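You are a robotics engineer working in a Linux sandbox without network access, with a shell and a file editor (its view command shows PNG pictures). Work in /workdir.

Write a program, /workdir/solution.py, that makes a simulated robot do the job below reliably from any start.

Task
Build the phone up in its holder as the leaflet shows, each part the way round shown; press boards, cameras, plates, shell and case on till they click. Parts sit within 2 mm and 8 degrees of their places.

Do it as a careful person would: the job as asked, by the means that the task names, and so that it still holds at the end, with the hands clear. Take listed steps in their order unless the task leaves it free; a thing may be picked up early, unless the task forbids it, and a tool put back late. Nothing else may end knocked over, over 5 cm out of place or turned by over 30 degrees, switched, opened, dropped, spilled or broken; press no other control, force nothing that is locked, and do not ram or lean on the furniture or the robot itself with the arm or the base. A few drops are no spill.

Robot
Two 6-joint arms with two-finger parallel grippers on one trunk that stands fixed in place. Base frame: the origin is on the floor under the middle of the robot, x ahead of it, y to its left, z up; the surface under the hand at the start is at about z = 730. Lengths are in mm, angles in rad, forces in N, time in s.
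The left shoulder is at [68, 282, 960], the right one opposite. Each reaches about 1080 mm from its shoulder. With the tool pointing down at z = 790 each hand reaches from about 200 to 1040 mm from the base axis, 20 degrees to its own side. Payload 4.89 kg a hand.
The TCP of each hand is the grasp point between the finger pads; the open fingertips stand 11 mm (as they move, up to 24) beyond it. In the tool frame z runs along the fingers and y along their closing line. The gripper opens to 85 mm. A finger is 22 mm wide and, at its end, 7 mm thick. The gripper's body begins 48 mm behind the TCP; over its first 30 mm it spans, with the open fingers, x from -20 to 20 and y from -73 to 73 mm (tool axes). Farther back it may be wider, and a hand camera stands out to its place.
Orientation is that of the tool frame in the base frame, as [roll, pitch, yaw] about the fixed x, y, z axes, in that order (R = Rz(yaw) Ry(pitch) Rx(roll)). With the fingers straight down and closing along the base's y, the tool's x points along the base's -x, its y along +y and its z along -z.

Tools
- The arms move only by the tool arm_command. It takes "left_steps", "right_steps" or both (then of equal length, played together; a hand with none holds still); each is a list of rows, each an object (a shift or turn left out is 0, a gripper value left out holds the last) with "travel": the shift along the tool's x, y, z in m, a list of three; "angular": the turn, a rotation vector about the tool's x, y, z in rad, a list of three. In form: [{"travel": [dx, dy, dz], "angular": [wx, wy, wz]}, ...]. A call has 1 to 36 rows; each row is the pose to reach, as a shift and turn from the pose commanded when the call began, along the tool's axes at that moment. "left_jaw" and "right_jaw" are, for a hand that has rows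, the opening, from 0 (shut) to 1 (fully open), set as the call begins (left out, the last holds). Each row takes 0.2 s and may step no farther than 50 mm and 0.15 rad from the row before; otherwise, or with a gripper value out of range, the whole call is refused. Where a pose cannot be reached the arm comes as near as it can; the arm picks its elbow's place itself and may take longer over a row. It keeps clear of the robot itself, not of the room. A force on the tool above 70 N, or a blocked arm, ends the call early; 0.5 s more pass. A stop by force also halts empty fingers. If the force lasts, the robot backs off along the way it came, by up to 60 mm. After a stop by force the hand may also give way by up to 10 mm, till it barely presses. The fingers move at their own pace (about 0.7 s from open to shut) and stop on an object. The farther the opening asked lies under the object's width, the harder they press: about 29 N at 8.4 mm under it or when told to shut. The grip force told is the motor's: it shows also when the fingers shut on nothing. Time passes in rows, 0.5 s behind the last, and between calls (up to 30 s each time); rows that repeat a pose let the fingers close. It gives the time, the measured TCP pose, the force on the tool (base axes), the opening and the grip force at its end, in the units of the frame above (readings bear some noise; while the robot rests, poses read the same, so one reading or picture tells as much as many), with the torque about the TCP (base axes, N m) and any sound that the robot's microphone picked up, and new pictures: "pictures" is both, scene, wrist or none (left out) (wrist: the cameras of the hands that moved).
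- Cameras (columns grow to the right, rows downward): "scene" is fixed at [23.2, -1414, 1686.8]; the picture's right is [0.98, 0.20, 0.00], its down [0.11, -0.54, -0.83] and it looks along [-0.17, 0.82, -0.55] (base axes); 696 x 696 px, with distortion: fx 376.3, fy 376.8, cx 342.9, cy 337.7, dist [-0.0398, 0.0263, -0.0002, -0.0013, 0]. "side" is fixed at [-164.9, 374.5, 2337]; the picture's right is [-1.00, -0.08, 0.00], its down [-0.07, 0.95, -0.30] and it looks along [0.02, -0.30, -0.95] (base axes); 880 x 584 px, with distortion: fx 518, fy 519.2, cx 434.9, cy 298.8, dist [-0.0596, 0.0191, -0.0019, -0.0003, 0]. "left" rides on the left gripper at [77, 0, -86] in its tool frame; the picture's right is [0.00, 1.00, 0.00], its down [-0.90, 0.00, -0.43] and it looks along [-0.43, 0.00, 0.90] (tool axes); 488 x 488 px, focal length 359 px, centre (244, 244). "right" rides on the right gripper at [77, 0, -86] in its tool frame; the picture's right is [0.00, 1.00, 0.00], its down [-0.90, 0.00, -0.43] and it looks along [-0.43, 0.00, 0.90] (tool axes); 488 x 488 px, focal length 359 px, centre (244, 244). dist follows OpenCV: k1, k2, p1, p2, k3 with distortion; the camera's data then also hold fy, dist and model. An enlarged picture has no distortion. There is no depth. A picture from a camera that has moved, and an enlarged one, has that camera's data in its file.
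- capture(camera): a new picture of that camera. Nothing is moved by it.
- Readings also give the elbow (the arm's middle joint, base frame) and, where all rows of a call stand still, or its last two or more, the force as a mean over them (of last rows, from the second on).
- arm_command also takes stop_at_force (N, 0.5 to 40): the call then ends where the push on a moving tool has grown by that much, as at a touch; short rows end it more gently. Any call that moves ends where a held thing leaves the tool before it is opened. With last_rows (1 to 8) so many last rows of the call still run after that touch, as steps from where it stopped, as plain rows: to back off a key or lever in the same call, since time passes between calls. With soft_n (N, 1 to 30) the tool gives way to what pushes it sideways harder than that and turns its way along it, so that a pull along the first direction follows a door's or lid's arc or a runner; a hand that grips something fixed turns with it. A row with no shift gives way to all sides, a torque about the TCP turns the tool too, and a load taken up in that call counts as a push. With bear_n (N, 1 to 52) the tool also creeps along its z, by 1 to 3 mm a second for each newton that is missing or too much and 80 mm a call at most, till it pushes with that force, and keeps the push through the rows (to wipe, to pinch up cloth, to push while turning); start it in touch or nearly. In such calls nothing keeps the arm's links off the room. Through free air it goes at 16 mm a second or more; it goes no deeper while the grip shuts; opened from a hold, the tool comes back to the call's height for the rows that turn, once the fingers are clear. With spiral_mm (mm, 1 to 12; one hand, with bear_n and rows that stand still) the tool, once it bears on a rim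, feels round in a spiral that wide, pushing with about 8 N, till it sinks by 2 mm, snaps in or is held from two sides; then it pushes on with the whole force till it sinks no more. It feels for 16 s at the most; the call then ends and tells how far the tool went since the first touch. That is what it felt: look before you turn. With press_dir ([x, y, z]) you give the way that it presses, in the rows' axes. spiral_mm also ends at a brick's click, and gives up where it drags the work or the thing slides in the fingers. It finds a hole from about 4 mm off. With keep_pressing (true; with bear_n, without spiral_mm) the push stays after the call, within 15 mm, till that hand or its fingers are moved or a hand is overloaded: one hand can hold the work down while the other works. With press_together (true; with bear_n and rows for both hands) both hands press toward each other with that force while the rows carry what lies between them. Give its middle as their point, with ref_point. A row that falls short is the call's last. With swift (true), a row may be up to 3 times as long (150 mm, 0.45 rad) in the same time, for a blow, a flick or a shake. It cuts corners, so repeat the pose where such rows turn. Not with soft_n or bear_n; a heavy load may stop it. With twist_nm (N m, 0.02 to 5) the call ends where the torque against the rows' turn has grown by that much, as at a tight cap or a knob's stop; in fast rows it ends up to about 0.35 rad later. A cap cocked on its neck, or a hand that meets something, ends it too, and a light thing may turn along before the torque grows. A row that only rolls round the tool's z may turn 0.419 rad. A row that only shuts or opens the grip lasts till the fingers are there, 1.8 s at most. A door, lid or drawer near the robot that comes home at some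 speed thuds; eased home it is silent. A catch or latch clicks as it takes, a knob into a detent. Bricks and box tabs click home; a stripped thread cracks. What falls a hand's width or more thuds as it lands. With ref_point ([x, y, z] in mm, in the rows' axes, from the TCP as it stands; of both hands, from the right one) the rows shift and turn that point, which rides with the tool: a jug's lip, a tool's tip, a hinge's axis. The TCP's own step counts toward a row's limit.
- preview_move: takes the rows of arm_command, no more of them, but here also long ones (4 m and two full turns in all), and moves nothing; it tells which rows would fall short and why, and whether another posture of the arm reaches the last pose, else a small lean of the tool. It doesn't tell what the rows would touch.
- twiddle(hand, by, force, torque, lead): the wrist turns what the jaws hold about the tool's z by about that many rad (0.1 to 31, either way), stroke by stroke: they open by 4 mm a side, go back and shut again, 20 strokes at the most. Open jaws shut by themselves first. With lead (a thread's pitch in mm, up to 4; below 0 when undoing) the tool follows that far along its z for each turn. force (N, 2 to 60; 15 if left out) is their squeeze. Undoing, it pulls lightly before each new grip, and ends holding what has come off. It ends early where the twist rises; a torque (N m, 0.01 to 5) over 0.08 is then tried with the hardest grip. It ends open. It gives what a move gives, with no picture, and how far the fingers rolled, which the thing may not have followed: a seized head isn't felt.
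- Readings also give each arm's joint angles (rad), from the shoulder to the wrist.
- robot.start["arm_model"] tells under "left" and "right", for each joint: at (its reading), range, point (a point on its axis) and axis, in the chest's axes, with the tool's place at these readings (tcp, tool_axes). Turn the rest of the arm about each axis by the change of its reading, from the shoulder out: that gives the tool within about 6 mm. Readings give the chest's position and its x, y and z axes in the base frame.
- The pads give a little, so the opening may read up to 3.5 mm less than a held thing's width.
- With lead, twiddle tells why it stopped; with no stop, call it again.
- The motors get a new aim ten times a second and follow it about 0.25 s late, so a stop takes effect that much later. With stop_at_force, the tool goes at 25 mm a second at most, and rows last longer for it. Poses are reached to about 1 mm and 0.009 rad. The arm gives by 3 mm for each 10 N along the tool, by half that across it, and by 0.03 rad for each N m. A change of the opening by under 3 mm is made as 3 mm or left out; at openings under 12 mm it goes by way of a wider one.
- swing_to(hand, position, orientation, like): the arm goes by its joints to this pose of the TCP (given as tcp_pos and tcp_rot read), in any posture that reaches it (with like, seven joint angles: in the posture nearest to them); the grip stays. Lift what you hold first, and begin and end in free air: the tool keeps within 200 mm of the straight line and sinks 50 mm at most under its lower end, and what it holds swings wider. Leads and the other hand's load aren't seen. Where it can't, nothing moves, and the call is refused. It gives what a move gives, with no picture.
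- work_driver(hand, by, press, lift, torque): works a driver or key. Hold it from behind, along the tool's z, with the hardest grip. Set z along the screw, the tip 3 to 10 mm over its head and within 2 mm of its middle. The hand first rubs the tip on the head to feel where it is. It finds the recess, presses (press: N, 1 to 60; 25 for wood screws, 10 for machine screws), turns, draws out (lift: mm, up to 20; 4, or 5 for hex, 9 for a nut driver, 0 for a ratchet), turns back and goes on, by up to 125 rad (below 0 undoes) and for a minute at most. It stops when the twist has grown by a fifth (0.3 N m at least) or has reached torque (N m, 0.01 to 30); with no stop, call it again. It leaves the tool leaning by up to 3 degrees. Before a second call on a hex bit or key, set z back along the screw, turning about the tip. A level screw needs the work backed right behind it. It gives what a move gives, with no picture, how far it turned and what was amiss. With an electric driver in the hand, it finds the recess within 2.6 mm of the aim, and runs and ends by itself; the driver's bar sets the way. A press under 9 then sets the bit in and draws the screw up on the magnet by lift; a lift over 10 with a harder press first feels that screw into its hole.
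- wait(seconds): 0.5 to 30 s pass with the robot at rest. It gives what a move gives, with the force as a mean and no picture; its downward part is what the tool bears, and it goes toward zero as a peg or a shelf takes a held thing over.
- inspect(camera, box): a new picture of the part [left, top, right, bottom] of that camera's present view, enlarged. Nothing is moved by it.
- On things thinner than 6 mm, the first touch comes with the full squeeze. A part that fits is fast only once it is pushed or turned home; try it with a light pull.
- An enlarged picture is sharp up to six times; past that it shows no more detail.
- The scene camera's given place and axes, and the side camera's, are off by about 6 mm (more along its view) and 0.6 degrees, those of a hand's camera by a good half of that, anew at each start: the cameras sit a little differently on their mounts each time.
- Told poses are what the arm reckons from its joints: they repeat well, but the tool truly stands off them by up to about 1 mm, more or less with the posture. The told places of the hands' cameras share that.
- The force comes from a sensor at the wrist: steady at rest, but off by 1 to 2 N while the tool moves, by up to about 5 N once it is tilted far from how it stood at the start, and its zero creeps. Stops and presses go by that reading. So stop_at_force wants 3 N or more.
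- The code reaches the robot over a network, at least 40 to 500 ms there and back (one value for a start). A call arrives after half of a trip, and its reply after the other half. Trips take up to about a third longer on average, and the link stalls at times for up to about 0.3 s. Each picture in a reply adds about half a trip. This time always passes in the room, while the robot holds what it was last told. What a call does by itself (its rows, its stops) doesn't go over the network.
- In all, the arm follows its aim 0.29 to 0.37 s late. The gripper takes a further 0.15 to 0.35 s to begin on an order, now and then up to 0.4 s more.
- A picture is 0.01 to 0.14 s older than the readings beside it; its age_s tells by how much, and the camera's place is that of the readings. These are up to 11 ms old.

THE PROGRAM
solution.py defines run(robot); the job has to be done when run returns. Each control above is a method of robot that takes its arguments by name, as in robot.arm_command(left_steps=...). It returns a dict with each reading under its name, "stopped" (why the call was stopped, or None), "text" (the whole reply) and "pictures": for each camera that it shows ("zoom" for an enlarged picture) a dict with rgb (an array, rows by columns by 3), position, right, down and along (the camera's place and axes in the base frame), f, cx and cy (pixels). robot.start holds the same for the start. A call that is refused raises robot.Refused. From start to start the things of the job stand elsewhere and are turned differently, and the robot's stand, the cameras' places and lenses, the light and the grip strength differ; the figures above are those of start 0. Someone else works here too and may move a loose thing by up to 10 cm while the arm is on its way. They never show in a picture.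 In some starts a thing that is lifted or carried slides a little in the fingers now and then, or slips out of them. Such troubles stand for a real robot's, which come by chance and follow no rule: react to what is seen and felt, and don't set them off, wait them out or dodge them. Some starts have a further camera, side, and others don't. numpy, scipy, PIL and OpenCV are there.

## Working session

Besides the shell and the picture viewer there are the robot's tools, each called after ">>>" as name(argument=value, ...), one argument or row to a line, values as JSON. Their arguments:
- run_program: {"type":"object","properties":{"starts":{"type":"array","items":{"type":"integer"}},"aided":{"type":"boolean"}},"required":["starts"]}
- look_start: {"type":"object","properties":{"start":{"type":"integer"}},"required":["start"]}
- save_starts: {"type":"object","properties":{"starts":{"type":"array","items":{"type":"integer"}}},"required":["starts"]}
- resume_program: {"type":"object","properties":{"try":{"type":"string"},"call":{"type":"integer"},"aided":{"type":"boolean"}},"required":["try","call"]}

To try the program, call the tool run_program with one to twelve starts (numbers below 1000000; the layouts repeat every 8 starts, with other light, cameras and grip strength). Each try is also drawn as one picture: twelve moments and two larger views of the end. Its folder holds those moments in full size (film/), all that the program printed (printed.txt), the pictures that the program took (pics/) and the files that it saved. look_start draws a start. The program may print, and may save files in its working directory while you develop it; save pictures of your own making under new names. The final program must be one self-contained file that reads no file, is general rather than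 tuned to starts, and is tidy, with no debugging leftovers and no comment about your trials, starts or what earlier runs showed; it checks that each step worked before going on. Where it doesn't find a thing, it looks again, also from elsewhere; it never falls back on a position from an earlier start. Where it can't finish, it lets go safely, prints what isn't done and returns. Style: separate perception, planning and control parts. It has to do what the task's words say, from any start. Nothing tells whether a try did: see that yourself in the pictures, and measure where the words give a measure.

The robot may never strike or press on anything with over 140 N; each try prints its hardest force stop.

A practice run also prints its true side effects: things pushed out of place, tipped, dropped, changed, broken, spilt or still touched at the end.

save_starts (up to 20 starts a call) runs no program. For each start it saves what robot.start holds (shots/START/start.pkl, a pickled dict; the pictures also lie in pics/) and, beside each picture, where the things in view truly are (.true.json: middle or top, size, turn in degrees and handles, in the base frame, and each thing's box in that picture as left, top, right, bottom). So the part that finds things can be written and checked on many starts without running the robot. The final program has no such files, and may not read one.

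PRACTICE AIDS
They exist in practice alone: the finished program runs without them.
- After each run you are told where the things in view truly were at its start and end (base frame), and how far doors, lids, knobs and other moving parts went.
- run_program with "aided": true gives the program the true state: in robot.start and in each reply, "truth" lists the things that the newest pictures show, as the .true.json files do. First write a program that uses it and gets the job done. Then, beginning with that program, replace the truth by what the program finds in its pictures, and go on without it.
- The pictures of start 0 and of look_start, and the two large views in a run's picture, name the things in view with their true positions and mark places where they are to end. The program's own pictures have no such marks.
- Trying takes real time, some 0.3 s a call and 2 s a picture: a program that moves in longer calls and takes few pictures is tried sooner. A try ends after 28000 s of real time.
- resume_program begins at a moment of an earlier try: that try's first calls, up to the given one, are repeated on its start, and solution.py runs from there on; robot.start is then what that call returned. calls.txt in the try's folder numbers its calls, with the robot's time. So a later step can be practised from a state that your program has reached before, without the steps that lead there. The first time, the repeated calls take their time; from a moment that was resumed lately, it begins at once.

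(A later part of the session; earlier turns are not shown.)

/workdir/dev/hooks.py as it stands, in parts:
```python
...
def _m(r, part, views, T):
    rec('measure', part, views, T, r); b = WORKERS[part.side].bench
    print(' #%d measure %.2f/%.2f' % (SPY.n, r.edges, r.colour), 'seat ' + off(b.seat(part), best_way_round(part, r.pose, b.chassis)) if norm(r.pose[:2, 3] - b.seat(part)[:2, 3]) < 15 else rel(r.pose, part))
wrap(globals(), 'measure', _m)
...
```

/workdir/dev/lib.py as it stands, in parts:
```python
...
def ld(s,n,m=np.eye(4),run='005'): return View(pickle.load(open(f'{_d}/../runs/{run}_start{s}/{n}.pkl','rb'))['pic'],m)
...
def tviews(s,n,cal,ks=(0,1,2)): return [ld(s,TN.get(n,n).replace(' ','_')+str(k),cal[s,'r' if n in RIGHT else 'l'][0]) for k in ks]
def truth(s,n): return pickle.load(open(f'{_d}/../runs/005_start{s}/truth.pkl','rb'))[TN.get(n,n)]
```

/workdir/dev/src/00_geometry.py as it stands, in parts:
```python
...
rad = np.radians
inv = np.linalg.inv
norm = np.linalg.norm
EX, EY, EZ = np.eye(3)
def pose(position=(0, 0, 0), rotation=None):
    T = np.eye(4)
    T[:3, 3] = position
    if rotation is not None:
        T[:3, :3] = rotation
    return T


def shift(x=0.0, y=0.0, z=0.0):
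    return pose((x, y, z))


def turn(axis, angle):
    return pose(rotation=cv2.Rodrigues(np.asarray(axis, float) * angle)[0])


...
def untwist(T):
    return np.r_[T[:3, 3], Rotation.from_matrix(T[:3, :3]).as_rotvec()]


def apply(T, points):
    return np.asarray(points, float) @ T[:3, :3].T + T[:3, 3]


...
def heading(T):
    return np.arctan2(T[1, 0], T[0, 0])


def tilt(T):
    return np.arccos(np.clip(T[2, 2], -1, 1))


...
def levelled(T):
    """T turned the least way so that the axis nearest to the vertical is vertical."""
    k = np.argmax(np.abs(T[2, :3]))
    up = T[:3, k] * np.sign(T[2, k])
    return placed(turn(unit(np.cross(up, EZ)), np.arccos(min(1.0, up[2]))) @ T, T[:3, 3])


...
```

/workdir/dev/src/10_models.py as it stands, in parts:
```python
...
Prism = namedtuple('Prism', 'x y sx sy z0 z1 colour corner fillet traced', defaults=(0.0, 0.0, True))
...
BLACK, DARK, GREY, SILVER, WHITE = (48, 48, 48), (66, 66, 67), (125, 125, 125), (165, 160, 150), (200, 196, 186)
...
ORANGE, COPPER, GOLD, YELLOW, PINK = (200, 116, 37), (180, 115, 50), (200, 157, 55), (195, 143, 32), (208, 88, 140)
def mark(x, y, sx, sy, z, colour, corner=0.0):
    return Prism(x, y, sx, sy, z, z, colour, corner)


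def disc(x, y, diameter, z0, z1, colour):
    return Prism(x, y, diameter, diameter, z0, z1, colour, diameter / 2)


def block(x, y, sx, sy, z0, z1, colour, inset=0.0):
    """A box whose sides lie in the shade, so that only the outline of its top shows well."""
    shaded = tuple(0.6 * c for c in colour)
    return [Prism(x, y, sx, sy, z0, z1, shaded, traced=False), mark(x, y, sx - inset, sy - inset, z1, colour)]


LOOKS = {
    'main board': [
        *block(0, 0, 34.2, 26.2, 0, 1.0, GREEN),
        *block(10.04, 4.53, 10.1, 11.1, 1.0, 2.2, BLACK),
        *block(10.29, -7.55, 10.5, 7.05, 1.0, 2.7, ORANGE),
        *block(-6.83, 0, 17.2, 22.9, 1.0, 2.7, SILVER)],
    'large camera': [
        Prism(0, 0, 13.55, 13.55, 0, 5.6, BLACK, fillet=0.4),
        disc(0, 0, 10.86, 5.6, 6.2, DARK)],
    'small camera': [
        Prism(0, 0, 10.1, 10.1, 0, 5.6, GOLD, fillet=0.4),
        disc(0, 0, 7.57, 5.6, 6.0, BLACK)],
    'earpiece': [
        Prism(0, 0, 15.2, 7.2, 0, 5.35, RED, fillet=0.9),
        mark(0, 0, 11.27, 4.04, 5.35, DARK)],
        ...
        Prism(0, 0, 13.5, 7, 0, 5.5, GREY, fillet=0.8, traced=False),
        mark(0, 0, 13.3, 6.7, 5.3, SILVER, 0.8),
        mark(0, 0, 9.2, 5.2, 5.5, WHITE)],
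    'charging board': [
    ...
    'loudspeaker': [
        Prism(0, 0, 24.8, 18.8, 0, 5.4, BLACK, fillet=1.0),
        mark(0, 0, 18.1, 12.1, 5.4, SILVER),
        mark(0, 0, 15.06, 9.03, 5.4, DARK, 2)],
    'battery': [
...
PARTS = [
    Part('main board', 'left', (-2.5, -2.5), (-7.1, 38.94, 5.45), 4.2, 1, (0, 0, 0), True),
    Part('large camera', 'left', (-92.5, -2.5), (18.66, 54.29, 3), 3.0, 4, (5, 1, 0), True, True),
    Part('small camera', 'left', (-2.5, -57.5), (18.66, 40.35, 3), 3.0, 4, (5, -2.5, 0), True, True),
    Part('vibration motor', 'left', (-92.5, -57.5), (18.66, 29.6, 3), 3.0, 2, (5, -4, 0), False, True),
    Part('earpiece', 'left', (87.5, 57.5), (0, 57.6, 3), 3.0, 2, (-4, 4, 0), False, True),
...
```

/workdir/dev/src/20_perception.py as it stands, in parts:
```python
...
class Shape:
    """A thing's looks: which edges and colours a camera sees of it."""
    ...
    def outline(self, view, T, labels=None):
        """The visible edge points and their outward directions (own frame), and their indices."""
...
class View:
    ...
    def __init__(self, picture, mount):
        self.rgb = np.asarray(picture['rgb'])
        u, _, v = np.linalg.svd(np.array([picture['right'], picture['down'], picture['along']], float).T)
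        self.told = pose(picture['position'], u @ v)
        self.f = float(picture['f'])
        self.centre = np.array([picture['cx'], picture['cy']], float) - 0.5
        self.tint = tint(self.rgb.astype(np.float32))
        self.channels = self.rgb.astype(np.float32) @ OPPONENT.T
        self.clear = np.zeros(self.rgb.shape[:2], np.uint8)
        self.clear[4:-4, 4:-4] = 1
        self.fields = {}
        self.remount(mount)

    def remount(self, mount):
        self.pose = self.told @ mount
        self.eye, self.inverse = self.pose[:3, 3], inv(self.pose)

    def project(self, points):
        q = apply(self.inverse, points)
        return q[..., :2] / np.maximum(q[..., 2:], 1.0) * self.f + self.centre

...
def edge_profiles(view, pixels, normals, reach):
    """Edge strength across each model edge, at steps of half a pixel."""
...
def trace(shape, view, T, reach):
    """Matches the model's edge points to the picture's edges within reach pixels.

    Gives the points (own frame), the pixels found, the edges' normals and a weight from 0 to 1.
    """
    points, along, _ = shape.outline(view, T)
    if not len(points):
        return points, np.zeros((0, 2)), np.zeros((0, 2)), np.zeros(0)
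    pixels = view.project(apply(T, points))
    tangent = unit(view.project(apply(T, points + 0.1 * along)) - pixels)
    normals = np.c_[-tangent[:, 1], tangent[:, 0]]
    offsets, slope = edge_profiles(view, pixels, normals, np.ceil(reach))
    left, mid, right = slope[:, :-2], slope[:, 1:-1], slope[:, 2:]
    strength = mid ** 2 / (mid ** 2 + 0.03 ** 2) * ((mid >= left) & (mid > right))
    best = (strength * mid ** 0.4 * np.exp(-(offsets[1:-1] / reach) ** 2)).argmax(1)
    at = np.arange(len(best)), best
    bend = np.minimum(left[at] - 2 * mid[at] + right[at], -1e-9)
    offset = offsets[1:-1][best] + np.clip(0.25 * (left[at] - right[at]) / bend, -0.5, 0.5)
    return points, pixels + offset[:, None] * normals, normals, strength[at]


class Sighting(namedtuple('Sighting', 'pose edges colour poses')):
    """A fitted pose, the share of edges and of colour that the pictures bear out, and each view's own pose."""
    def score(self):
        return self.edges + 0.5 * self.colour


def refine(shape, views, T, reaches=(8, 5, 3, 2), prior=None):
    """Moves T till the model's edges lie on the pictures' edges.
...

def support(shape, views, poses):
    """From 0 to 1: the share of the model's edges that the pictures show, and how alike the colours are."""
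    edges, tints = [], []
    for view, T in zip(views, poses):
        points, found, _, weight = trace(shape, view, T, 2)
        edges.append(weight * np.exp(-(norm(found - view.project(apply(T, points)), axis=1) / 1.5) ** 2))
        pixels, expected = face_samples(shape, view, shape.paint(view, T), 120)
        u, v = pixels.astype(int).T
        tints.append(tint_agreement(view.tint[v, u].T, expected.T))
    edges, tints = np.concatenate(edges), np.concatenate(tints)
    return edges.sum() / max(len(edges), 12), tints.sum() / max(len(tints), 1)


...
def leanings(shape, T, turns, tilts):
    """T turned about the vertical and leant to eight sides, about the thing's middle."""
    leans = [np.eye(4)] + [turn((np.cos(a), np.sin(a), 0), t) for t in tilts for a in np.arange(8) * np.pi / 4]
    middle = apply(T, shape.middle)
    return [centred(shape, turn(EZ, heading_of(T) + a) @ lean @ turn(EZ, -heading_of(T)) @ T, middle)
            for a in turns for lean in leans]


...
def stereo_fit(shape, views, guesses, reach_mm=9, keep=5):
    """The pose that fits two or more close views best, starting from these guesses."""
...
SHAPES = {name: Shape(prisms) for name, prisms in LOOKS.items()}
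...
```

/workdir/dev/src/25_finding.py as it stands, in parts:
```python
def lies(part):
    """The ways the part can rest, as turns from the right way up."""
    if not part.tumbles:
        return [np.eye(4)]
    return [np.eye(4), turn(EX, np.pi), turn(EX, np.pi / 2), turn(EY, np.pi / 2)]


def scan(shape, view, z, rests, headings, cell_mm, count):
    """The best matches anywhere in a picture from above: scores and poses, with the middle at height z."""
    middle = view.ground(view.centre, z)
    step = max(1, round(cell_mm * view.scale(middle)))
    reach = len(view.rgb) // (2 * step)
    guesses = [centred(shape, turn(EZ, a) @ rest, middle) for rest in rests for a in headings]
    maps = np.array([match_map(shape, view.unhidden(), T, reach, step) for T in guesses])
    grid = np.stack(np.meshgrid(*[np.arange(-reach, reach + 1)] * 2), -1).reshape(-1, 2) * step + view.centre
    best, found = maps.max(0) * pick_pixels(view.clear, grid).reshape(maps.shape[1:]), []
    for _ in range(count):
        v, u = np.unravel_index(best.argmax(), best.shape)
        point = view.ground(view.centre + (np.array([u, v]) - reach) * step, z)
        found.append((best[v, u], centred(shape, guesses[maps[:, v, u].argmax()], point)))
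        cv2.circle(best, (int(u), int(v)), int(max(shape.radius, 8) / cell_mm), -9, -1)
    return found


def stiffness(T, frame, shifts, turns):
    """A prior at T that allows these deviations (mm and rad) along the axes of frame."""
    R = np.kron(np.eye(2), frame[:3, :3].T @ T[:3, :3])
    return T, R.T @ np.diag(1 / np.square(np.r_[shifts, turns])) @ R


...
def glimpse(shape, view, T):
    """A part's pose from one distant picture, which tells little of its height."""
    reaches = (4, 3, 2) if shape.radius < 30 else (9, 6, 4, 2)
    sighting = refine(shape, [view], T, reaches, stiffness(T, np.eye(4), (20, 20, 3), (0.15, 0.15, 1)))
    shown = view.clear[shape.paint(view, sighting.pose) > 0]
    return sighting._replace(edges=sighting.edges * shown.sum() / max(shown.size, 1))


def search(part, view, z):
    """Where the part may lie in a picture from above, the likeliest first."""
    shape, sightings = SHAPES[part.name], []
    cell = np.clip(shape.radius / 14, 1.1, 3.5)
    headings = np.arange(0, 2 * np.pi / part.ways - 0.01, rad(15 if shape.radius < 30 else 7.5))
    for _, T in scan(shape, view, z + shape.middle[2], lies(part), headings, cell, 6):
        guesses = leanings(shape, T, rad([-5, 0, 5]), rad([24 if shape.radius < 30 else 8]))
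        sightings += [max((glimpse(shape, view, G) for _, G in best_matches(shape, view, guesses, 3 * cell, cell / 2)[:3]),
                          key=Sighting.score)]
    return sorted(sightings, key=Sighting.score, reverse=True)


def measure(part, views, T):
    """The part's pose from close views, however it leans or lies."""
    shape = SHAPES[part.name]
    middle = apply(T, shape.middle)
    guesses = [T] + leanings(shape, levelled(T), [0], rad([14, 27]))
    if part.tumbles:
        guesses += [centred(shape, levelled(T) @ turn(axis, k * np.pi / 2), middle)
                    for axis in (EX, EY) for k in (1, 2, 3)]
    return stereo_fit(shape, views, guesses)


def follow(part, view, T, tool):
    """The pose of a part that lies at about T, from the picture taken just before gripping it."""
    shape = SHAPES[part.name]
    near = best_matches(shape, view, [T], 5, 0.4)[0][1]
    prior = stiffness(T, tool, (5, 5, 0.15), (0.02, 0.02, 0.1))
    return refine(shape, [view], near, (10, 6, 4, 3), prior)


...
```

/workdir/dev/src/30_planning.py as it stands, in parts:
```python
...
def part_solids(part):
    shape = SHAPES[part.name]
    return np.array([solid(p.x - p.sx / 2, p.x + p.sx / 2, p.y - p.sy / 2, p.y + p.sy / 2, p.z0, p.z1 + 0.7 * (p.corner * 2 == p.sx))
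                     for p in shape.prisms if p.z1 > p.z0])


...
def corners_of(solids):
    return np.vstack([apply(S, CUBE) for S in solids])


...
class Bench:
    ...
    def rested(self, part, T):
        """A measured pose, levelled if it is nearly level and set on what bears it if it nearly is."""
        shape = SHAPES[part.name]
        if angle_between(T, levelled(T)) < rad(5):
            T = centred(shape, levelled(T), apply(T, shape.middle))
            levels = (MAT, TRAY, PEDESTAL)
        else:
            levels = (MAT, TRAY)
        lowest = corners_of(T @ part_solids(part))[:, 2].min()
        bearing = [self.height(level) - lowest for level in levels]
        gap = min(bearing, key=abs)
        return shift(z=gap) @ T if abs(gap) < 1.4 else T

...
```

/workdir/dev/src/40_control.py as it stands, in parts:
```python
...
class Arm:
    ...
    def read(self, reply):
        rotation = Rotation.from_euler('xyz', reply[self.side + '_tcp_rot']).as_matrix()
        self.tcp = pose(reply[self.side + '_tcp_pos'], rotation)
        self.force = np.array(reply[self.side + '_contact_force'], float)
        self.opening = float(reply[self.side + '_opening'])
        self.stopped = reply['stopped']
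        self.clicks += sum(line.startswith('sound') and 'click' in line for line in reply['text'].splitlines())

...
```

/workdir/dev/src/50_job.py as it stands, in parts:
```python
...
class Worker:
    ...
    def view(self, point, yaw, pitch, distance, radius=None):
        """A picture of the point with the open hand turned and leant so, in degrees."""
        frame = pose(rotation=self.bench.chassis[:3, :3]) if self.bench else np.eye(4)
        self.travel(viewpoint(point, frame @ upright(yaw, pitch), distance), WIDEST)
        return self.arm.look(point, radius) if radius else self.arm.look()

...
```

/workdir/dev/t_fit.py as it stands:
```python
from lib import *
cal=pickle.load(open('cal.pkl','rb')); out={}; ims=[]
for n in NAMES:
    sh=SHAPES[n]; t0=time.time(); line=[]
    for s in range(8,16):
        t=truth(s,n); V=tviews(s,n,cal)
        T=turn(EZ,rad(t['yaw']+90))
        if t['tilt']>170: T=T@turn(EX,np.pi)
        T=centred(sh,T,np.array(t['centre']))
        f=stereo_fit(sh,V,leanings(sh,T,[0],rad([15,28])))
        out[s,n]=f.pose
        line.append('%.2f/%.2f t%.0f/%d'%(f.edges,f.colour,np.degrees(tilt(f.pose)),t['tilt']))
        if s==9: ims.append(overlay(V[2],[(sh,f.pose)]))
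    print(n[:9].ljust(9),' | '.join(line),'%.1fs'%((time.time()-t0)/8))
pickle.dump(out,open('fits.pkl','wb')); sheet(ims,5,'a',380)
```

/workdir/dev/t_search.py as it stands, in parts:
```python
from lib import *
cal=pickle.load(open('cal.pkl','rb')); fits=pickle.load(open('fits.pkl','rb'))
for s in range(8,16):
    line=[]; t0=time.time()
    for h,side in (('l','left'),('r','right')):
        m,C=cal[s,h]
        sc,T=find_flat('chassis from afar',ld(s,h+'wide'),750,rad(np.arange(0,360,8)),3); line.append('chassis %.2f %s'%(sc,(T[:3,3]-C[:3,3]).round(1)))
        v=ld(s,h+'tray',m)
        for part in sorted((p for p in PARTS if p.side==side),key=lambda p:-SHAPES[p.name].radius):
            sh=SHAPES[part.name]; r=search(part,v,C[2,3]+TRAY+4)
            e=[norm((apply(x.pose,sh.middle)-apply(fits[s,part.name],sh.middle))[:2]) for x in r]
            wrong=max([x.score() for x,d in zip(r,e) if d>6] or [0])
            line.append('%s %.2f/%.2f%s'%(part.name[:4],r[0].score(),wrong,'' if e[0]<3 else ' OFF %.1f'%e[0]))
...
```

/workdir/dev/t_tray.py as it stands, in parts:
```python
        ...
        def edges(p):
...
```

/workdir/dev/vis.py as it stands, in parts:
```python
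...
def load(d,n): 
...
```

View /workdir/pics/a.png

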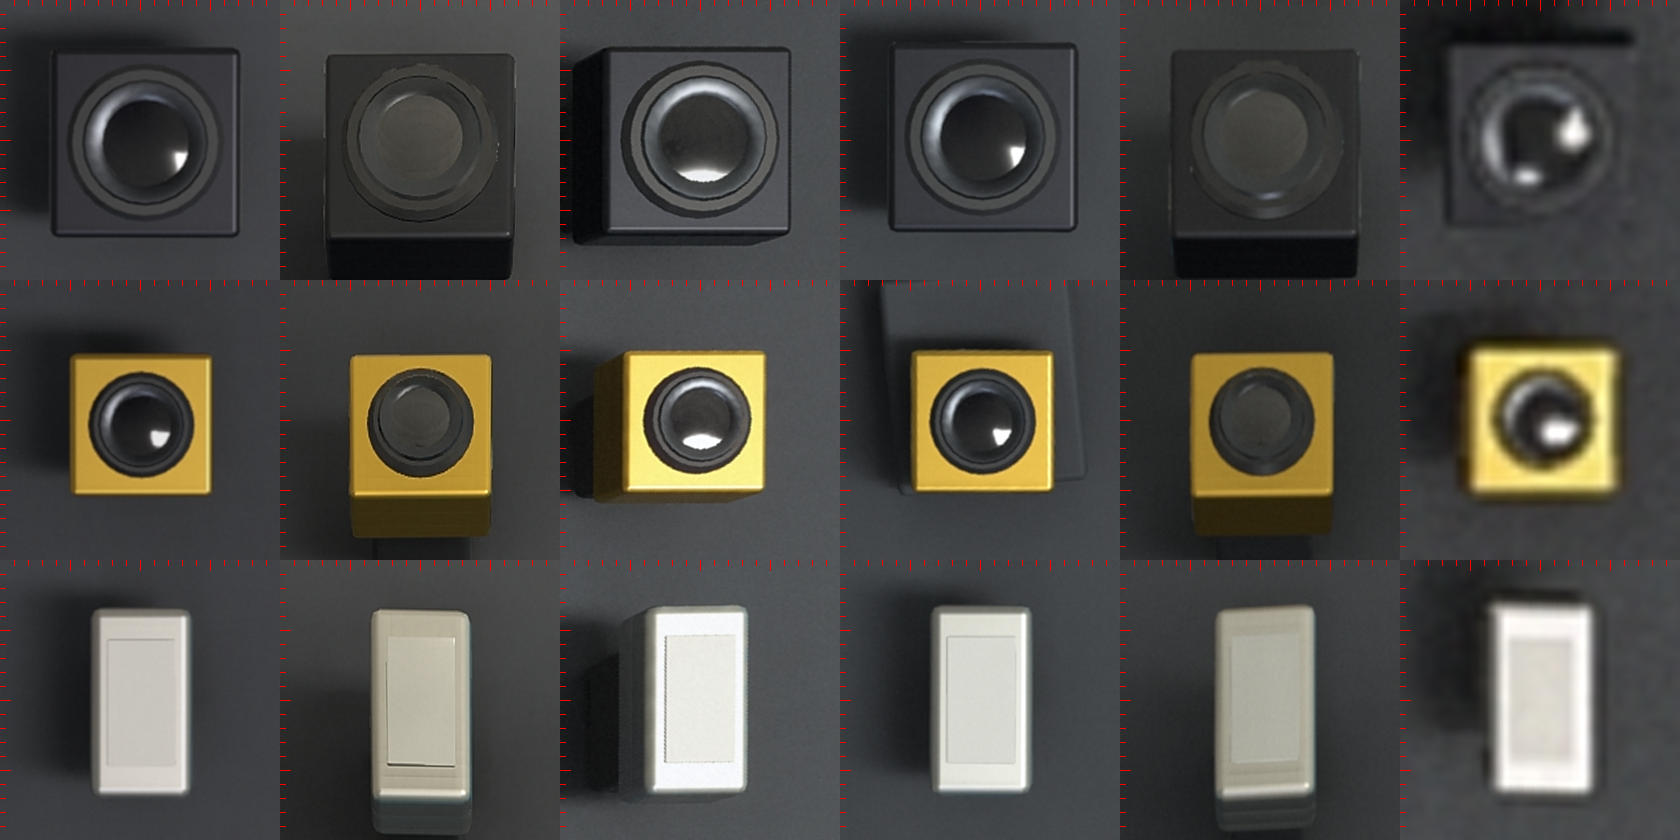

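```bash
cd /workdir/dev; cat > t_mot.py <<'E'
from lib import *
cal=pickle.load(open('cal.pkl','rb')); fits=pickle.load(open('fits.pkl','rb'))
V={'vibration motor':[
 [Prism(0,0,13.4,7,0,5.5,SILVER,fillet=0.9)],
 [Prism(0,0,13.4,7,0,5.5,SILVER,fillet=0.9),mark(0,0,9.2,5,5.5,WHITE)],
 [Prism(0,0,13.4,7,0,5.5,GREY,fillet=0.9,traced=False),Prism(0,0,13.3,6.9,3.7,5.5,SILVER,fillet=0.9),mark(0,0,9.2,5,5.5,WHITE)],
 [Prism(0,0,13.4,7,0,5.5,GREY,fillet=0.9,traced=False),Prism(0,0,13.3,6.9,4.5,5.5,WHITE,0.9,0.5)],
 [Prism(0,0,13.4,7,0,5.5,GREY,fillet=0.9,traced=False),mark(0,0,13.2,6.8,5.0,WHITE,0.8)],
 [Prism(0,0,13.4,7,0,5.5,GREY,fillet=0.9,traced=False),mark(0,0,13.2,6.8,5.0,SILVER,0.8),mark(0,0,9.2,5,5.5,WHITE)]],
 'large camera':[LOOKS['large camera'],
 [Prism(0,0,13.5,13.5,0,5.8,BLACK,fillet=0.4),disc(0,0,10.8,5.8,6.3,DARK),disc(0,0,9.3,6.5,6.5,BLACK),disc(0,0,6.3,6.9,6.9,DARK)],
 [*block(0,0,13.5,13.5,0,5.8,BLACK,0.1),disc(0,0,10.8,5.8,6.3,DARK),disc(0,0,9.3,6.4,6.4,BLACK),disc(0,0,6.3,6.9,6.9,DARK)],
 [*block(0,0,13.5,13.5,0,5.8,BLACK,0.1),disc(0,0,10.8,5.8,6.3,DARK),disc(0,0,9.3,6.4,6.4,BLACK)]],
 'small camera':[LOOKS['small camera'],[*block(0,0,10.1,10.1,0,5.8,GOLD,0.1),disc(0,0,7.5,5.8,6.2,BLACK)]],
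 'loudspeaker':[LOOKS['loudspeaker'],[*block(0,0,24.8,18.8,0,5.2,BLACK,0.4)]+LOOKS['loudspeaker'][1:]]}
for n,L in V.items():
  for pr in L:
    sh=Shape(pr); E=[]
    for s in range(8,16):
        if n=='small camera' and s==12: continue
        v=tviews(s,n,cal,(0,1)); C=cal[s,'l'][1]
        f=stereo_fit(sh,v,leanings(sh,levelled(fits[s,n]),[0],rad([14])))
        ref=fits[s,'small camera'][:3,3]+[-90,0,0] if s!=12 else fits[s,'small camera'][:3,3]+[-180,0,0]
        top=apply(f.pose,(0,0,5.5)); d=top-ref; d[2]=top[2]-5.5-C[2,3]
        if n=='loudspeaker': d[:2]=0
        E.append(np.r_[d,np.degrees(untwist(inv(levelled(f.pose))@f.pose)[3:5]),f.edges,f.colour])
    E=np.array(E); print(n[:5],E.mean(0),'sd',E.std(0)[:5])
E
python t_mot.py
```

```text
vibra [ 1.72 -0.13 -9.45  0.45 15.62  0.77  0.9 ] sd [ 1.42  0.19  0.89  0.27 15.32]
vibra [ 0.5  -0.17 -9.9   0.66 -2.7   0.55  0.88] sd [1.06 0.29 0.78 1.8  3.63]
vibra [ 0.52 -0.13 -9.72  0.8  -2.41  0.56  0.87] sd [1.14 0.22 0.98 4.34 7.86]
vibra [  0.66  -0.11 -10.29   0.25   1.52   0.82   0.86] sd [1.05 0.17 0.19 0.3  0.44]
vibra [  0.57  -0.11 -10.01   0.26  -0.37   0.8    0.86] sd [1.04 0.16 0.25 0.24 0.4 ]
vibra [  0.56  -0.17 -10.01   2.11  -0.17   0.59   0.88] sd [1.05 0.16 0.2  0.75 0.38]
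large [  0.49  54.9  -10.09   0.49  -1.88   0.7    0.84] sd [1.02 0.21 0.3  0.39 1.11]
large [  0.54  54.88 -10.23  -0.45  -1.19   0.6    0.84] sd [1.01 0.16 0.43 1.63 1.7 ]
large [  0.63  54.88 -10.7    0.3    0.45   0.58   0.85] sd [1.18 0.17 0.58 0.63 0.39]
large [  0.64  54.82 -10.79   0.73   0.41   0.6    0.87] sd [1.19 0.17 0.51 1.01 0.29]
small [ 90.12  -0.13 -10.05   0.32   0.54   0.88   0.8 ] sd [0.13 0.05 0.38 0.25 0.42]
small [ 90.06  -0.13 -10.04   0.34  -0.18   0.91   0.8 ] sd [0.14 0.05 0.41 0.12 0.5 ]
louds [  0.     0.   -16.55   0.88   0.13   0.86   0.93] sd [0.   0.   0.26 0.88 0.16]
louds [  0.     0.   -16.47   0.07   0.27   0.86   0.93] sd [0.   0.   0.17 0.17 0.18]
```

```bash
cd /workdir/dev; python - <<'E'
s=open('src/10_models.py').read()
a=s.index("    'large camera': ["); b=s.index("    'earpiece': [")
s=s[:a]+"""    'large camera': [
        *block(0, 0, 13.5, 13.5, 0, 5.2, BLACK),
        disc(0, 0, 10.8, 5.2, 6.0, DARK),
        disc(0, 0, 9.3, 6.1, 6.1, BLACK)],
    'small camera': [
        *block(0, 0, 10.1, 10.1, 0, 5.75, GOLD, 0.1),
        disc(0, 0, 7.5, 5.75, 6.15, BLACK)],
"""+s[b:]
s=s.replace("""        mark(0, 0, 13.3, 6.7, 5.3, SILVER, 0.8),
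        mark(0, 0, 9.2, 5.2, 5.5, WHITE)],""","""        mark(0, 0, 13.2, 6.8, 5.0, WHITE, 0.8)],""")
s=s.replace("""        Prism(0, 0, 24.8, 18.8, 0, 5.4, BLACK, fillet=1.0),
        mark(0, 0, 18.1, 12.1, 5.4, SILVER),
        mark(0, 0, 15.06, 9.03, 5.4, DARK, 2)],""","""        *block(0, 0, 24.8, 18.8, 0, 5.4, BLACK, 0.4),
        mark(0, 0, 18.1, 12.1, 5.7, SILVER),
        mark(0, 0, 15.06, 9.03, 5.7, DARK, 2)],""")
open('src/10_models.py','w').write(s)
s=open('src/25_finding.py').read()
s=s.replace("""    return [np.eye(4), turn(EX, np.pi), turn(EX, np.pi / 2), turn(EY, np.pi / 2)]
""","""    return [np.eye(4), turn(EX, np.pi), turn(EX, np.pi / 2), turn(EY, np.pi / 2)]
""")
open('src/25_finding.py','w').write(s)
E
python t_fit.py | grep "camer\|cam\|vibr\|loud"; python t_search.py | cut -c1-190
```

```text
large cam 0.58/0.86 t7/0 | 0.59/0.84 t4/0 | 0.57/0.85 t6/0 | 0.56/0.81 t4/0 | 0.57/0.85 t7/0 | 0.56/0.87 t7/0 | 0.59/0.84 t7/0 | 0.57/0.86 t12/0 0.4s
small cam 0.85/0.76 t4/0 | 0.84/0.70 t2/0 | 0.84/0.68 t3/0 | 0.86/0.75 t2/0 | 0.84/0.75 t2/0 | 0.86/0.78 t2/0 | 0.86/0.75 t2/0 | 0.85/0.77 t2/0 0.3s
vibration 0.79/0.81 t1/0 | 0.83/0.84 t0/0 | 0.83/0.85 t1/0 | 0.82/0.75 t0/0 | 0.74/0.79 t11/0 | 0.71/0.79 t11/0 | 0.82/0.82 t0/0 | 0.79/0.79 t1/0 0.2s
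loudspeak 0.86/0.95 t0/0 | 0.88/0.89 t1/0 | 0.86/0.91 t0/0 | 0.82/0.84 t0/0 | 0.85/0.93 t0/0 | 0.83/0.94 t0/0 | 0.86/0.91 t0/0 | 0.86/0.93 t0/0 0.5s
8 chassis 1.72 [0.1 2.1 0.6] ante 1.33/0.70 main 1.18/0.76 boar 1.41/0.71 loud 1.26/0.83 char 1.24/0.76 larg 0.86/0.86 OFF 161.8 earp 1.15/1.04 vibr 1.45/1.24 smal 1.12/0.81 chassis 1.64 [-3
9 chassis 1.60 [-0.3 -0.6  1. ] ante 1.39/0.79 main 1.29/0.73 boar 1.43/0.71 loud 1.34/0.90 char 1.34/0.77 larg 1.28/1.28 OFF 181.1 earp 1.21/0.93 vibr 1.44/1.30 smal 1.17/0.88 chassis 1.57 
10 chassis 1.58 [-1.4  0.8  0.9] ante 1.35/0.82 main 1.24/0.77 boar 1.42/0.73 loud 1.31/0.90 char 1.34/0.75 larg 0.70/0.70 OFF 115.7 earp 1.21/0.95 vibr 1.44/1.30 smal 1.15/0.89 chassis 1.57
11 chassis 1.57 [1.1 1.6 1.3] ante 1.32/0.82 main 1.16/0.73 boar 1.32/0.68 loud 1.31/0.89 char 1.27/0.75 larg 1.40/1.40 OFF 231.2 earp 1.27/1.00 vibr 1.45/1.10 smal 1.21/0.87 chassis 1.59 [-
12 chassis 1.65 [-2.3 -1.7  0.9] ante 1.32/0.71 main 1.13/0.77 boar 1.43/0.72 loud 1.31/0.85 char 1.32/0.76 larg 1.28/1.28 OFF 49.5 earp 1.16/0.90 vibr 1.33/1.19 smal 1.22/0.79 chassis 1.60 
13 chassis 1.70 [-4.6  3.7  1. ] ante 1.31/0.81 main 1.16/0.77 boar 1.37/0.71 loud 1.27/0.82 char 1.30/0.72 larg 1.40/1.40 OFF 180.1 earp 1.17/1.02 vibr 1.43/1.25 smal 1.08/0.75 chassis 1.64
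14 chassis 1.54 [-0.5 -1.7  1.3] ante 1.36/0.71 main 1.22/0.73 boar 1.43/0.71 loud 1.32/0.91 char 1.35/0.74 larg 1.33/1.33 OFF 190.0 earp 1.26/1.08 vibr 1.45/1.27 smal 1.17/0.80 chassis 1.63
15 chassis 1.65 [-3.6 -1.9  0.7] ante 1.32/0.80 main 1.17/0.73 boar 1.40/0.71 loud 1.23/0.83 char 1.30/0.78 larg 0.87/0.87 OFF 176.8 earp 1.19/0.86 vibr 1.45/1.21 smal 1.15/0.77 chassis 1.68
```

```bash
cd /workdir/dev; python - <<'E'
s=open('src/10_models.py').read()
a=s.index("    'large camera': ["); b=s.index("    'earpiece': [")
s=s[:a]+"""    'large camera': [
        Prism(0, 0, 13.5, 13.5, 0, 5.5, BLACK, fillet=0.4),
        disc(0, 0, 10.8, 5.5, 6.15, DARK),
        disc(0, 0, 9.3, 6.3, 6.3, BLACK)],
    'small camera': [
        Prism(0, 0, 10.1, 10.1, 0, 5.6, GOLD, fillet=0.4),
        disc(0, 0, 7.55, 5.6, 6.0, BLACK)],
"""+s[b:]
open('src/10_models.py','w').write(s)
s=open('src/25_finding.py').read()
a=s.index("def lies(part)"); b=s.index("def scan(")
s=s[:a]+"""TUMBLED = [turn(EX, np.pi), turn(EX, np.pi / 2), turn(EY, np.pi / 2)]


def merit(sighting, doubt):
    \"\"\"A sighting's score, less that doubt if it has the part tumbled: a bare side matches more easily.\"\"\"
    return sighting.score() - doubt * (tilt(sighting.pose) > rad(50))


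"""+s[b:]
s=s.replace("""    for _, T in scan(shape, view, z + shape.middle[2], lies(part), headings, cell, 6):
""","""    spots = scan(shape, view, z + shape.middle[2], [np.eye(4)], headings, cell, 6)
    if part.tumbles:
        spots += scan(shape, view, z + shape.middle[2], TUMBLED, headings, cell, 3)
    for _, T in spots:
""")
s=s.replace("    return sorted(sightings, key=Sighting.score, reverse=True)","    return sorted(sightings, key=lambda sighting: -merit(sighting, 0.4))")
a=s.index("def measure("); b=s.index("def follow(")
s=s[:a]+'''def measure(part, views, T):
    """The part's pose from close views, however it leans or lies."""
    shape = SHAPES[part.name]
    middle = apply(T, shape.middle)
    rests = [levelled(T)]
    if part.tumbles:
        rests += [levelled(T) @ turn(axis, k * np.pi / 2) for axis, k in ((EX, 1), (EX, 2), (EX, 3), (EY, 1), (EY, 3))]
    fits = []
    for rest in (centred(shape, rest, middle) for rest in rests):
        free = stereo_fit(shape, views, [T] * (not fits) + leanings(shape, rest, [0], rad([14, 27])), keep=2 if fits else 5)
        flat = centred(shape, levelled(free.pose), apply(free.pose, shape.middle))
        level = refine(shape, views, flat, (8, 5, 3, 2), stiffness(flat, np.eye(4), (9, 9, 9), (1e-4, 1e-4, 1)))
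        fits.append(level if level.score() > free.score() - 0.06 else free)
    return max(fits, key=lambda sighting: merit(sighting, 0.15))


'''+s[b:]
open('src/25_finding.py','w').write(s)
s=open('src/30_planning.py').read()
s=s.replace("levelled(T)) < rad(5):","levelled(T)) < rad(4):")
open('src/30_planning.py','w').write(s)
E
cat > t_meas.py <<'E'
from lib import *
cal=pickle.load(open('cal.pkl','rb')); fits=pickle.load(open('fits.pkl','rb'))
for p in PARTS:
    line=[]; t0=time.time()
    for s in range(8,16):
        t=truth(s,p.name); sh=SHAPES[p.name]; T=centred(sh,turn(EZ,rad(t['yaw']+94)),np.array(t['centre'])+[1,-1,2])
        f=measure(p,tviews(s,p.name,cal,(0,1)),T); z=corners_of(f.pose@part_solids(p))[:,2].min()-cal[s,p.side[0]][1][2,3]
        line.append('%.2f t%.0f/%d z%.1f'%(f.score(),np.degrees(tilt(f.pose)),t['tilt'],z-min((-17,-10),key=lambda l:abs(l-z))))
    print(p.name[:7],'|'.join(line),'%.1fs'%((time.time()-t0)/8))
E
python t_fit.py >/dev/null; (python t_search.py | cut -c35-190 > /tmp/o1 &  python t_meas.py; wait; cat /tmp/o1)
```

```text
main bo 1.27 t0/0 z0.3|1.15 t24/24 z0.3|1.24 t17/17 z-0.1|1.24 t0/0 z0.5|1.27 t0/0 z0.3|1.20 t21/20 z0.3|1.27 t0/0 z0.3|1.25 t0/0 z0.2 0.6s
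large c 1.04 t0/0 z0.8|1.22 t152/0 z-1.4|1.23 t153/0 z-1.5|1.17 t152/0 z-1.5|1.20 t153/0 z-1.7|1.20 t153/0 z-1.3|1.23 t153/0 z-1.7|1.17 t153/0 z-2.1 1.2s
small c 1.28 t0/0 z0.2|1.26 t0/0 z0.2|1.29 t0/0 z0.2|1.27 t0/0 z0.1|1.28 t0/0 z-0.0|1.30 t0/0 z0.3|1.30 t0/0 z-0.5|1.27 t0/0 z-0.7 1.0s
vibrati 1.20 t0/0 z0.3|1.25 t0/0 z-0.3|1.28 t0/0 z0.4|1.28 t0/0 z-0.4|1.23 t0/0 z0.2|1.22 t0/0 z0.4|1.23 t0/0 z-0.1|1.17 t0/0 z-0.1 0.8s
earpiec 1.35 t0/0 z0.3|1.37 t0/0 z0.1|1.39 t0/0 z-0.0|1.33 t0/0 z0.6|1.36 t0/0 z0.1|1.31 t20/20 z0.3|1.36 t180/180 z0.1|1.33 t0/0 z0.1 0.9s
chargin 1.10 t22/24 z0.5|1.15 t23/24 z0.3|1.17 t0/0 z-0.1|1.10 t0/0 z-0.1|1.17 t0/0 z-0.0|1.16 t0/0 z0.1|1.17 t0/0 z-0.0|1.19 t0/0 z-0.3 0.5s
loudspe 1.36 t0/0 z-0.0|1.35 t0/0 z-0.1|1.35 t0/0 z0.2|1.28 t0/0 z0.4|1.37 t0/0 z-0.1|1.33 t0/0 z0.1|1.34 t0/0 z0.1|1.36 t0/0 z-0.2 0.5s
battery 1.22 t0/0 z1.3|1.18 t0/0 z0.5|1.19 t0/0 z1.5|1.19 t0/0 z0.8|1.08 t0/0 z1.5|1.15 t0/0 z1.3|1.24 t0/0 z1.1|1.15 t0/0 z1.2 0.6s
board s 1.34 t19/18 z-0.5|1.35 t15/14 z-1.2|1.38 t0/0 z0.1|1.25 t29/28 z0.4|1.34 t19/18 z-0.0|1.34 t21/20 z-0.0|1.39 t0/0 z0.0|1.35 t0/0 z-0.1 0.6s
antenna 1.35 t0/0 z-0.1|1.37 t0/0 z-0.1|1.36 t0/0 z-0.0|1.32 t10/10 z-0.1|1.31 t19/18 z-0.1|1.36 t0/0 z0.2|1.35 t0/0 z0.1|1.36 t0/0 z0.1 0.5s
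rear sh 1.37 t0/0 z-0.3|1.29 t0/0 z0.2|1.34 t0/0 z0.1|1.30 t0/0 z0.1|1.32 t0/0 z0.2|1.35 t0/0 z-0.0|1.34 t0/0 z0.0|1.34 t0/0 z-0.0 0.5s
SIM car 1.22 t0/0 z-0.6|1.16 t34/35 z-0.6|1.13 t29/30 z0.5|1.10 t28/30 z0.5|1.22 t28/29 z-0.4|1.20 t0/0 z-0.4|1.20 t0/0 z-0.2|1.22 t0/0 z-0.2 0.5s
bumper  1.34 t0/0 z-0.2|1.32 t0/0 z0.2|1.26 t0/0 z0.4|1.34 t0/0 z0.1|1.34 t0/0 z0.4|1.32 t0/0 z0.2|1.33 t0/0 z-0.0|1.35 t0/0 z0.1 0.5s
1.33/0.70 main 1.18/0.76 boar 1.41/0.71 loud 1.26/0.83 char 1.24/0.76 larg 1.14/1.20 OFF 59.5 earp 1.15/1.04 vibr 1.45/1.24 smal 1.12/0.94 chassis 1.64 [-3.
te 1.39/0.79 main 1.29/0.73 boar 1.43/0.71 loud 1.34/0.90 char 1.34/0.77 larg 1.17/1.26 OFF 60.4 earp 1.18/0.93 vibr 1.44/1.30 smal 1.17/0.90 chassis 1.57 [
nte 1.35/0.82 main 1.24/0.77 boar 1.42/0.73 loud 1.31/0.90 char 1.34/0.75 larg 1.07/1.29 OFF 60.1 earp 1.21/0.95 vibr 1.44/1.30 smal 1.13/0.89 chassis 1.57 
 1.32/0.82 main 1.16/0.73 boar 1.32/0.68 loud 1.31/0.89 char 1.27/0.75 larg 1.16/1.27 OFF 187.1 earp 1.21/1.00 vibr 1.45/1.10 smal 1.22/0.94 chassis 1.59 [-
nte 1.32/0.71 main 1.13/0.77 boar 1.43/0.72 loud 1.31/0.85 char 1.32/0.76 larg 1.11/1.25 earp 1.16/0.94 vibr 1.43/1.19 smal 1.20/0.79 chassis 1.60 [-1.7 -4.
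nte 1.31/0.81 main 1.16/0.77 boar 1.37/0.71 loud 1.27/0.82 char 1.30/0.72 larg 1.12/1.26 OFF 59.9 earp 1.17/1.02 vibr 1.43/1.25 smal 1.08/0.83 chassis 1.64 
nte 1.36/0.71 main 1.22/0.73 boar 1.43/0.71 loud 1.32/0.91 char 1.35/0.74 larg 1.09/1.23 earp 1.08/1.08 OFF 190.4 vibr 1.45/1.21 smal 1.16/0.84 chassis 1.63
nte 1.32/0.80 main 1.17/0.73 boar 1.40/0.71 loud 1.23/0.83 char 1.30/0.78 larg 1.19/1.26 OFF 60.1 earp 1.12/0.95 vibr 1.45/1.21 smal 1.15/0.89 chassis 1.68 
```

```bash
cd /workdir/dev; python - <<'E'
s=open('src/20_perception.py').read()
s=s.replace("""        self.fields = {}
        self.remount(mount)
""","""        self.fields = {}
        spots = np.mgrid[20:len(self.rgb) - 20:24, 20:len(self.rgb) - 20:24].reshape(2, -1).T
        self.grain = np.median(edge_profiles(self, spots, np.tile([1.0, 0.0], (len(spots), 1)), 2)[1])
        self.remount(mount)
""")
s=s.replace("strength = mid ** 2 / (mid ** 2 + 0.03 ** 2) * ((mid >= left) & (mid > right))","strength = mid ** 3 / (mid ** 3 + (0.012 + 2.5 * view.grain) ** 3) * ((mid >= left) & (mid > right))")
s=s.replace("""def support(shape, views, poses):""","""def top_shows(shape, views, sighting):
    \"\"\"Whether the pictures show the markings that the thing bears on its top.\"\"\"
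    found = [edge_support(shape, view, T)[shape.owner[shape.outline(view, T)[2]] > 1] for view, T in zip(views, sighting.poses)]
    return tilt(sighting.pose) < rad(50) and np.concatenate(found + [np.zeros(4)]).mean() > 0.3


def edge_support(shape, view, T):
    points, found, _, weight = trace(shape, view, T, 2)
    return weight * np.exp(-(norm(found - view.project(apply(T, points)), axis=1) / 1.5) ** 2)


def support(shape, views, poses):""")
s=s.replace("""        points, found, _, weight = trace(shape, view, T, 2)
        edges.append(weight * np.exp(-(norm(found - view.project(apply(T, points)), axis=1) / 1.5) ** 2))
""","""        edges.append(edge_support(shape, view, T))
""")
open('src/20_perception.py','w').write(s)
E
cat > t_v.py <<'E'
from lib import *
cal=pickle.load(open('cal.pkl','rb')); fits=pickle.load(open('fits.pkl','rb'))
for n in ('large camera','small camera','earpiece'):
  sh=SHAPES[n]
  for s in range(8,16):
    C=cal[s,'l'][1]; v=ld(s,'ltray',cal[s,'l'][0]); out=[]
    def face(views,f): return np.concatenate([edge_support(sh,w,T)[sh.owner[sh.outline(w,T)[2]]>1] for w,T in zip(views,f.poses)]+[np.zeros(4)]).mean()
    T=fits[s,n]; T=centred(sh,turn(EZ,heading(T)),apply(T,sh.middle))
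    for G in (T,C@shift(-140,252,-15.5),C@shift(-140,257,-15.5),C@shift(40,140,-15.5)):
        f=glimpse(sh,v,G); out.append('%.2f/%.2f'%(f.score(),face([v],f)))
    V=tviews(s,n,cal,(0,1)); f=stereo_fit(sh,V,[T]); out.append('close %.2f/%.2f'%(f.score(),face(V,f)))
    if n=='large camera' or s in(8,14): print(n[:5],s,'grain %.3f %.3f'%(v.grain,V[0].grain),*out)
E
python t_v.py
```

```text
large 8 grain 0.003 0.003 0.95/0.35 1.01/0.00 1.11/0.00 1.15/0.00 close 1.10/0.56
large 9 grain 0.003 0.003 1.02/0.40 0.86/0.22 1.10/0.00 1.16/0.10 close 1.06/0.55
large 10 grain 0.004 0.004 0.92/0.45 0.79/0.12 1.08/0.00 0.86/0.57 close 1.04/0.55
large 11 grain 0.004 0.004 1.05/0.37 0.89/0.20 1.19/0.00 1.17/0.01 close 0.99/0.52
large 12 grain 0.004 0.003 1.08/0.49 0.73/0.17 1.05/0.00 0.89/0.31 close 1.08/0.55
large 13 grain 0.004 0.004 1.02/0.31 0.78/0.22 1.10/0.01 0.89/0.55 close 1.06/0.51
large 14 grain 0.007 0.006 1.05/0.50 0.99/0.13 1.08/0.01 0.81/0.44 close 0.99/0.52
large 15 grain 0.006 0.005 1.06/0.47 0.86/0.01 1.08/0.02 1.21/0.02 close 1.03/0.55
small 8 grain 0.003 0.003 1.12/0.68 0.47/0.18 0.33/0.02 0.56/0.00 close 1.27/0.89
small 14 grain 0.007 0.006 1.16/0.75 0.52/0.21 0.37/0.02 0.62/0.40 close 1.31/0.89
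earpi 8 grain 0.003 0.003 1.17/0.70 0.69/0.34 0.43/0.03 0.64/0.00 close 1.37/0.92
earpi 14 grain 0.007 0.007 0.67/0.08 0.60/0.02 0.39/0.02 0.77/0.65 close 0.78/0.01
```

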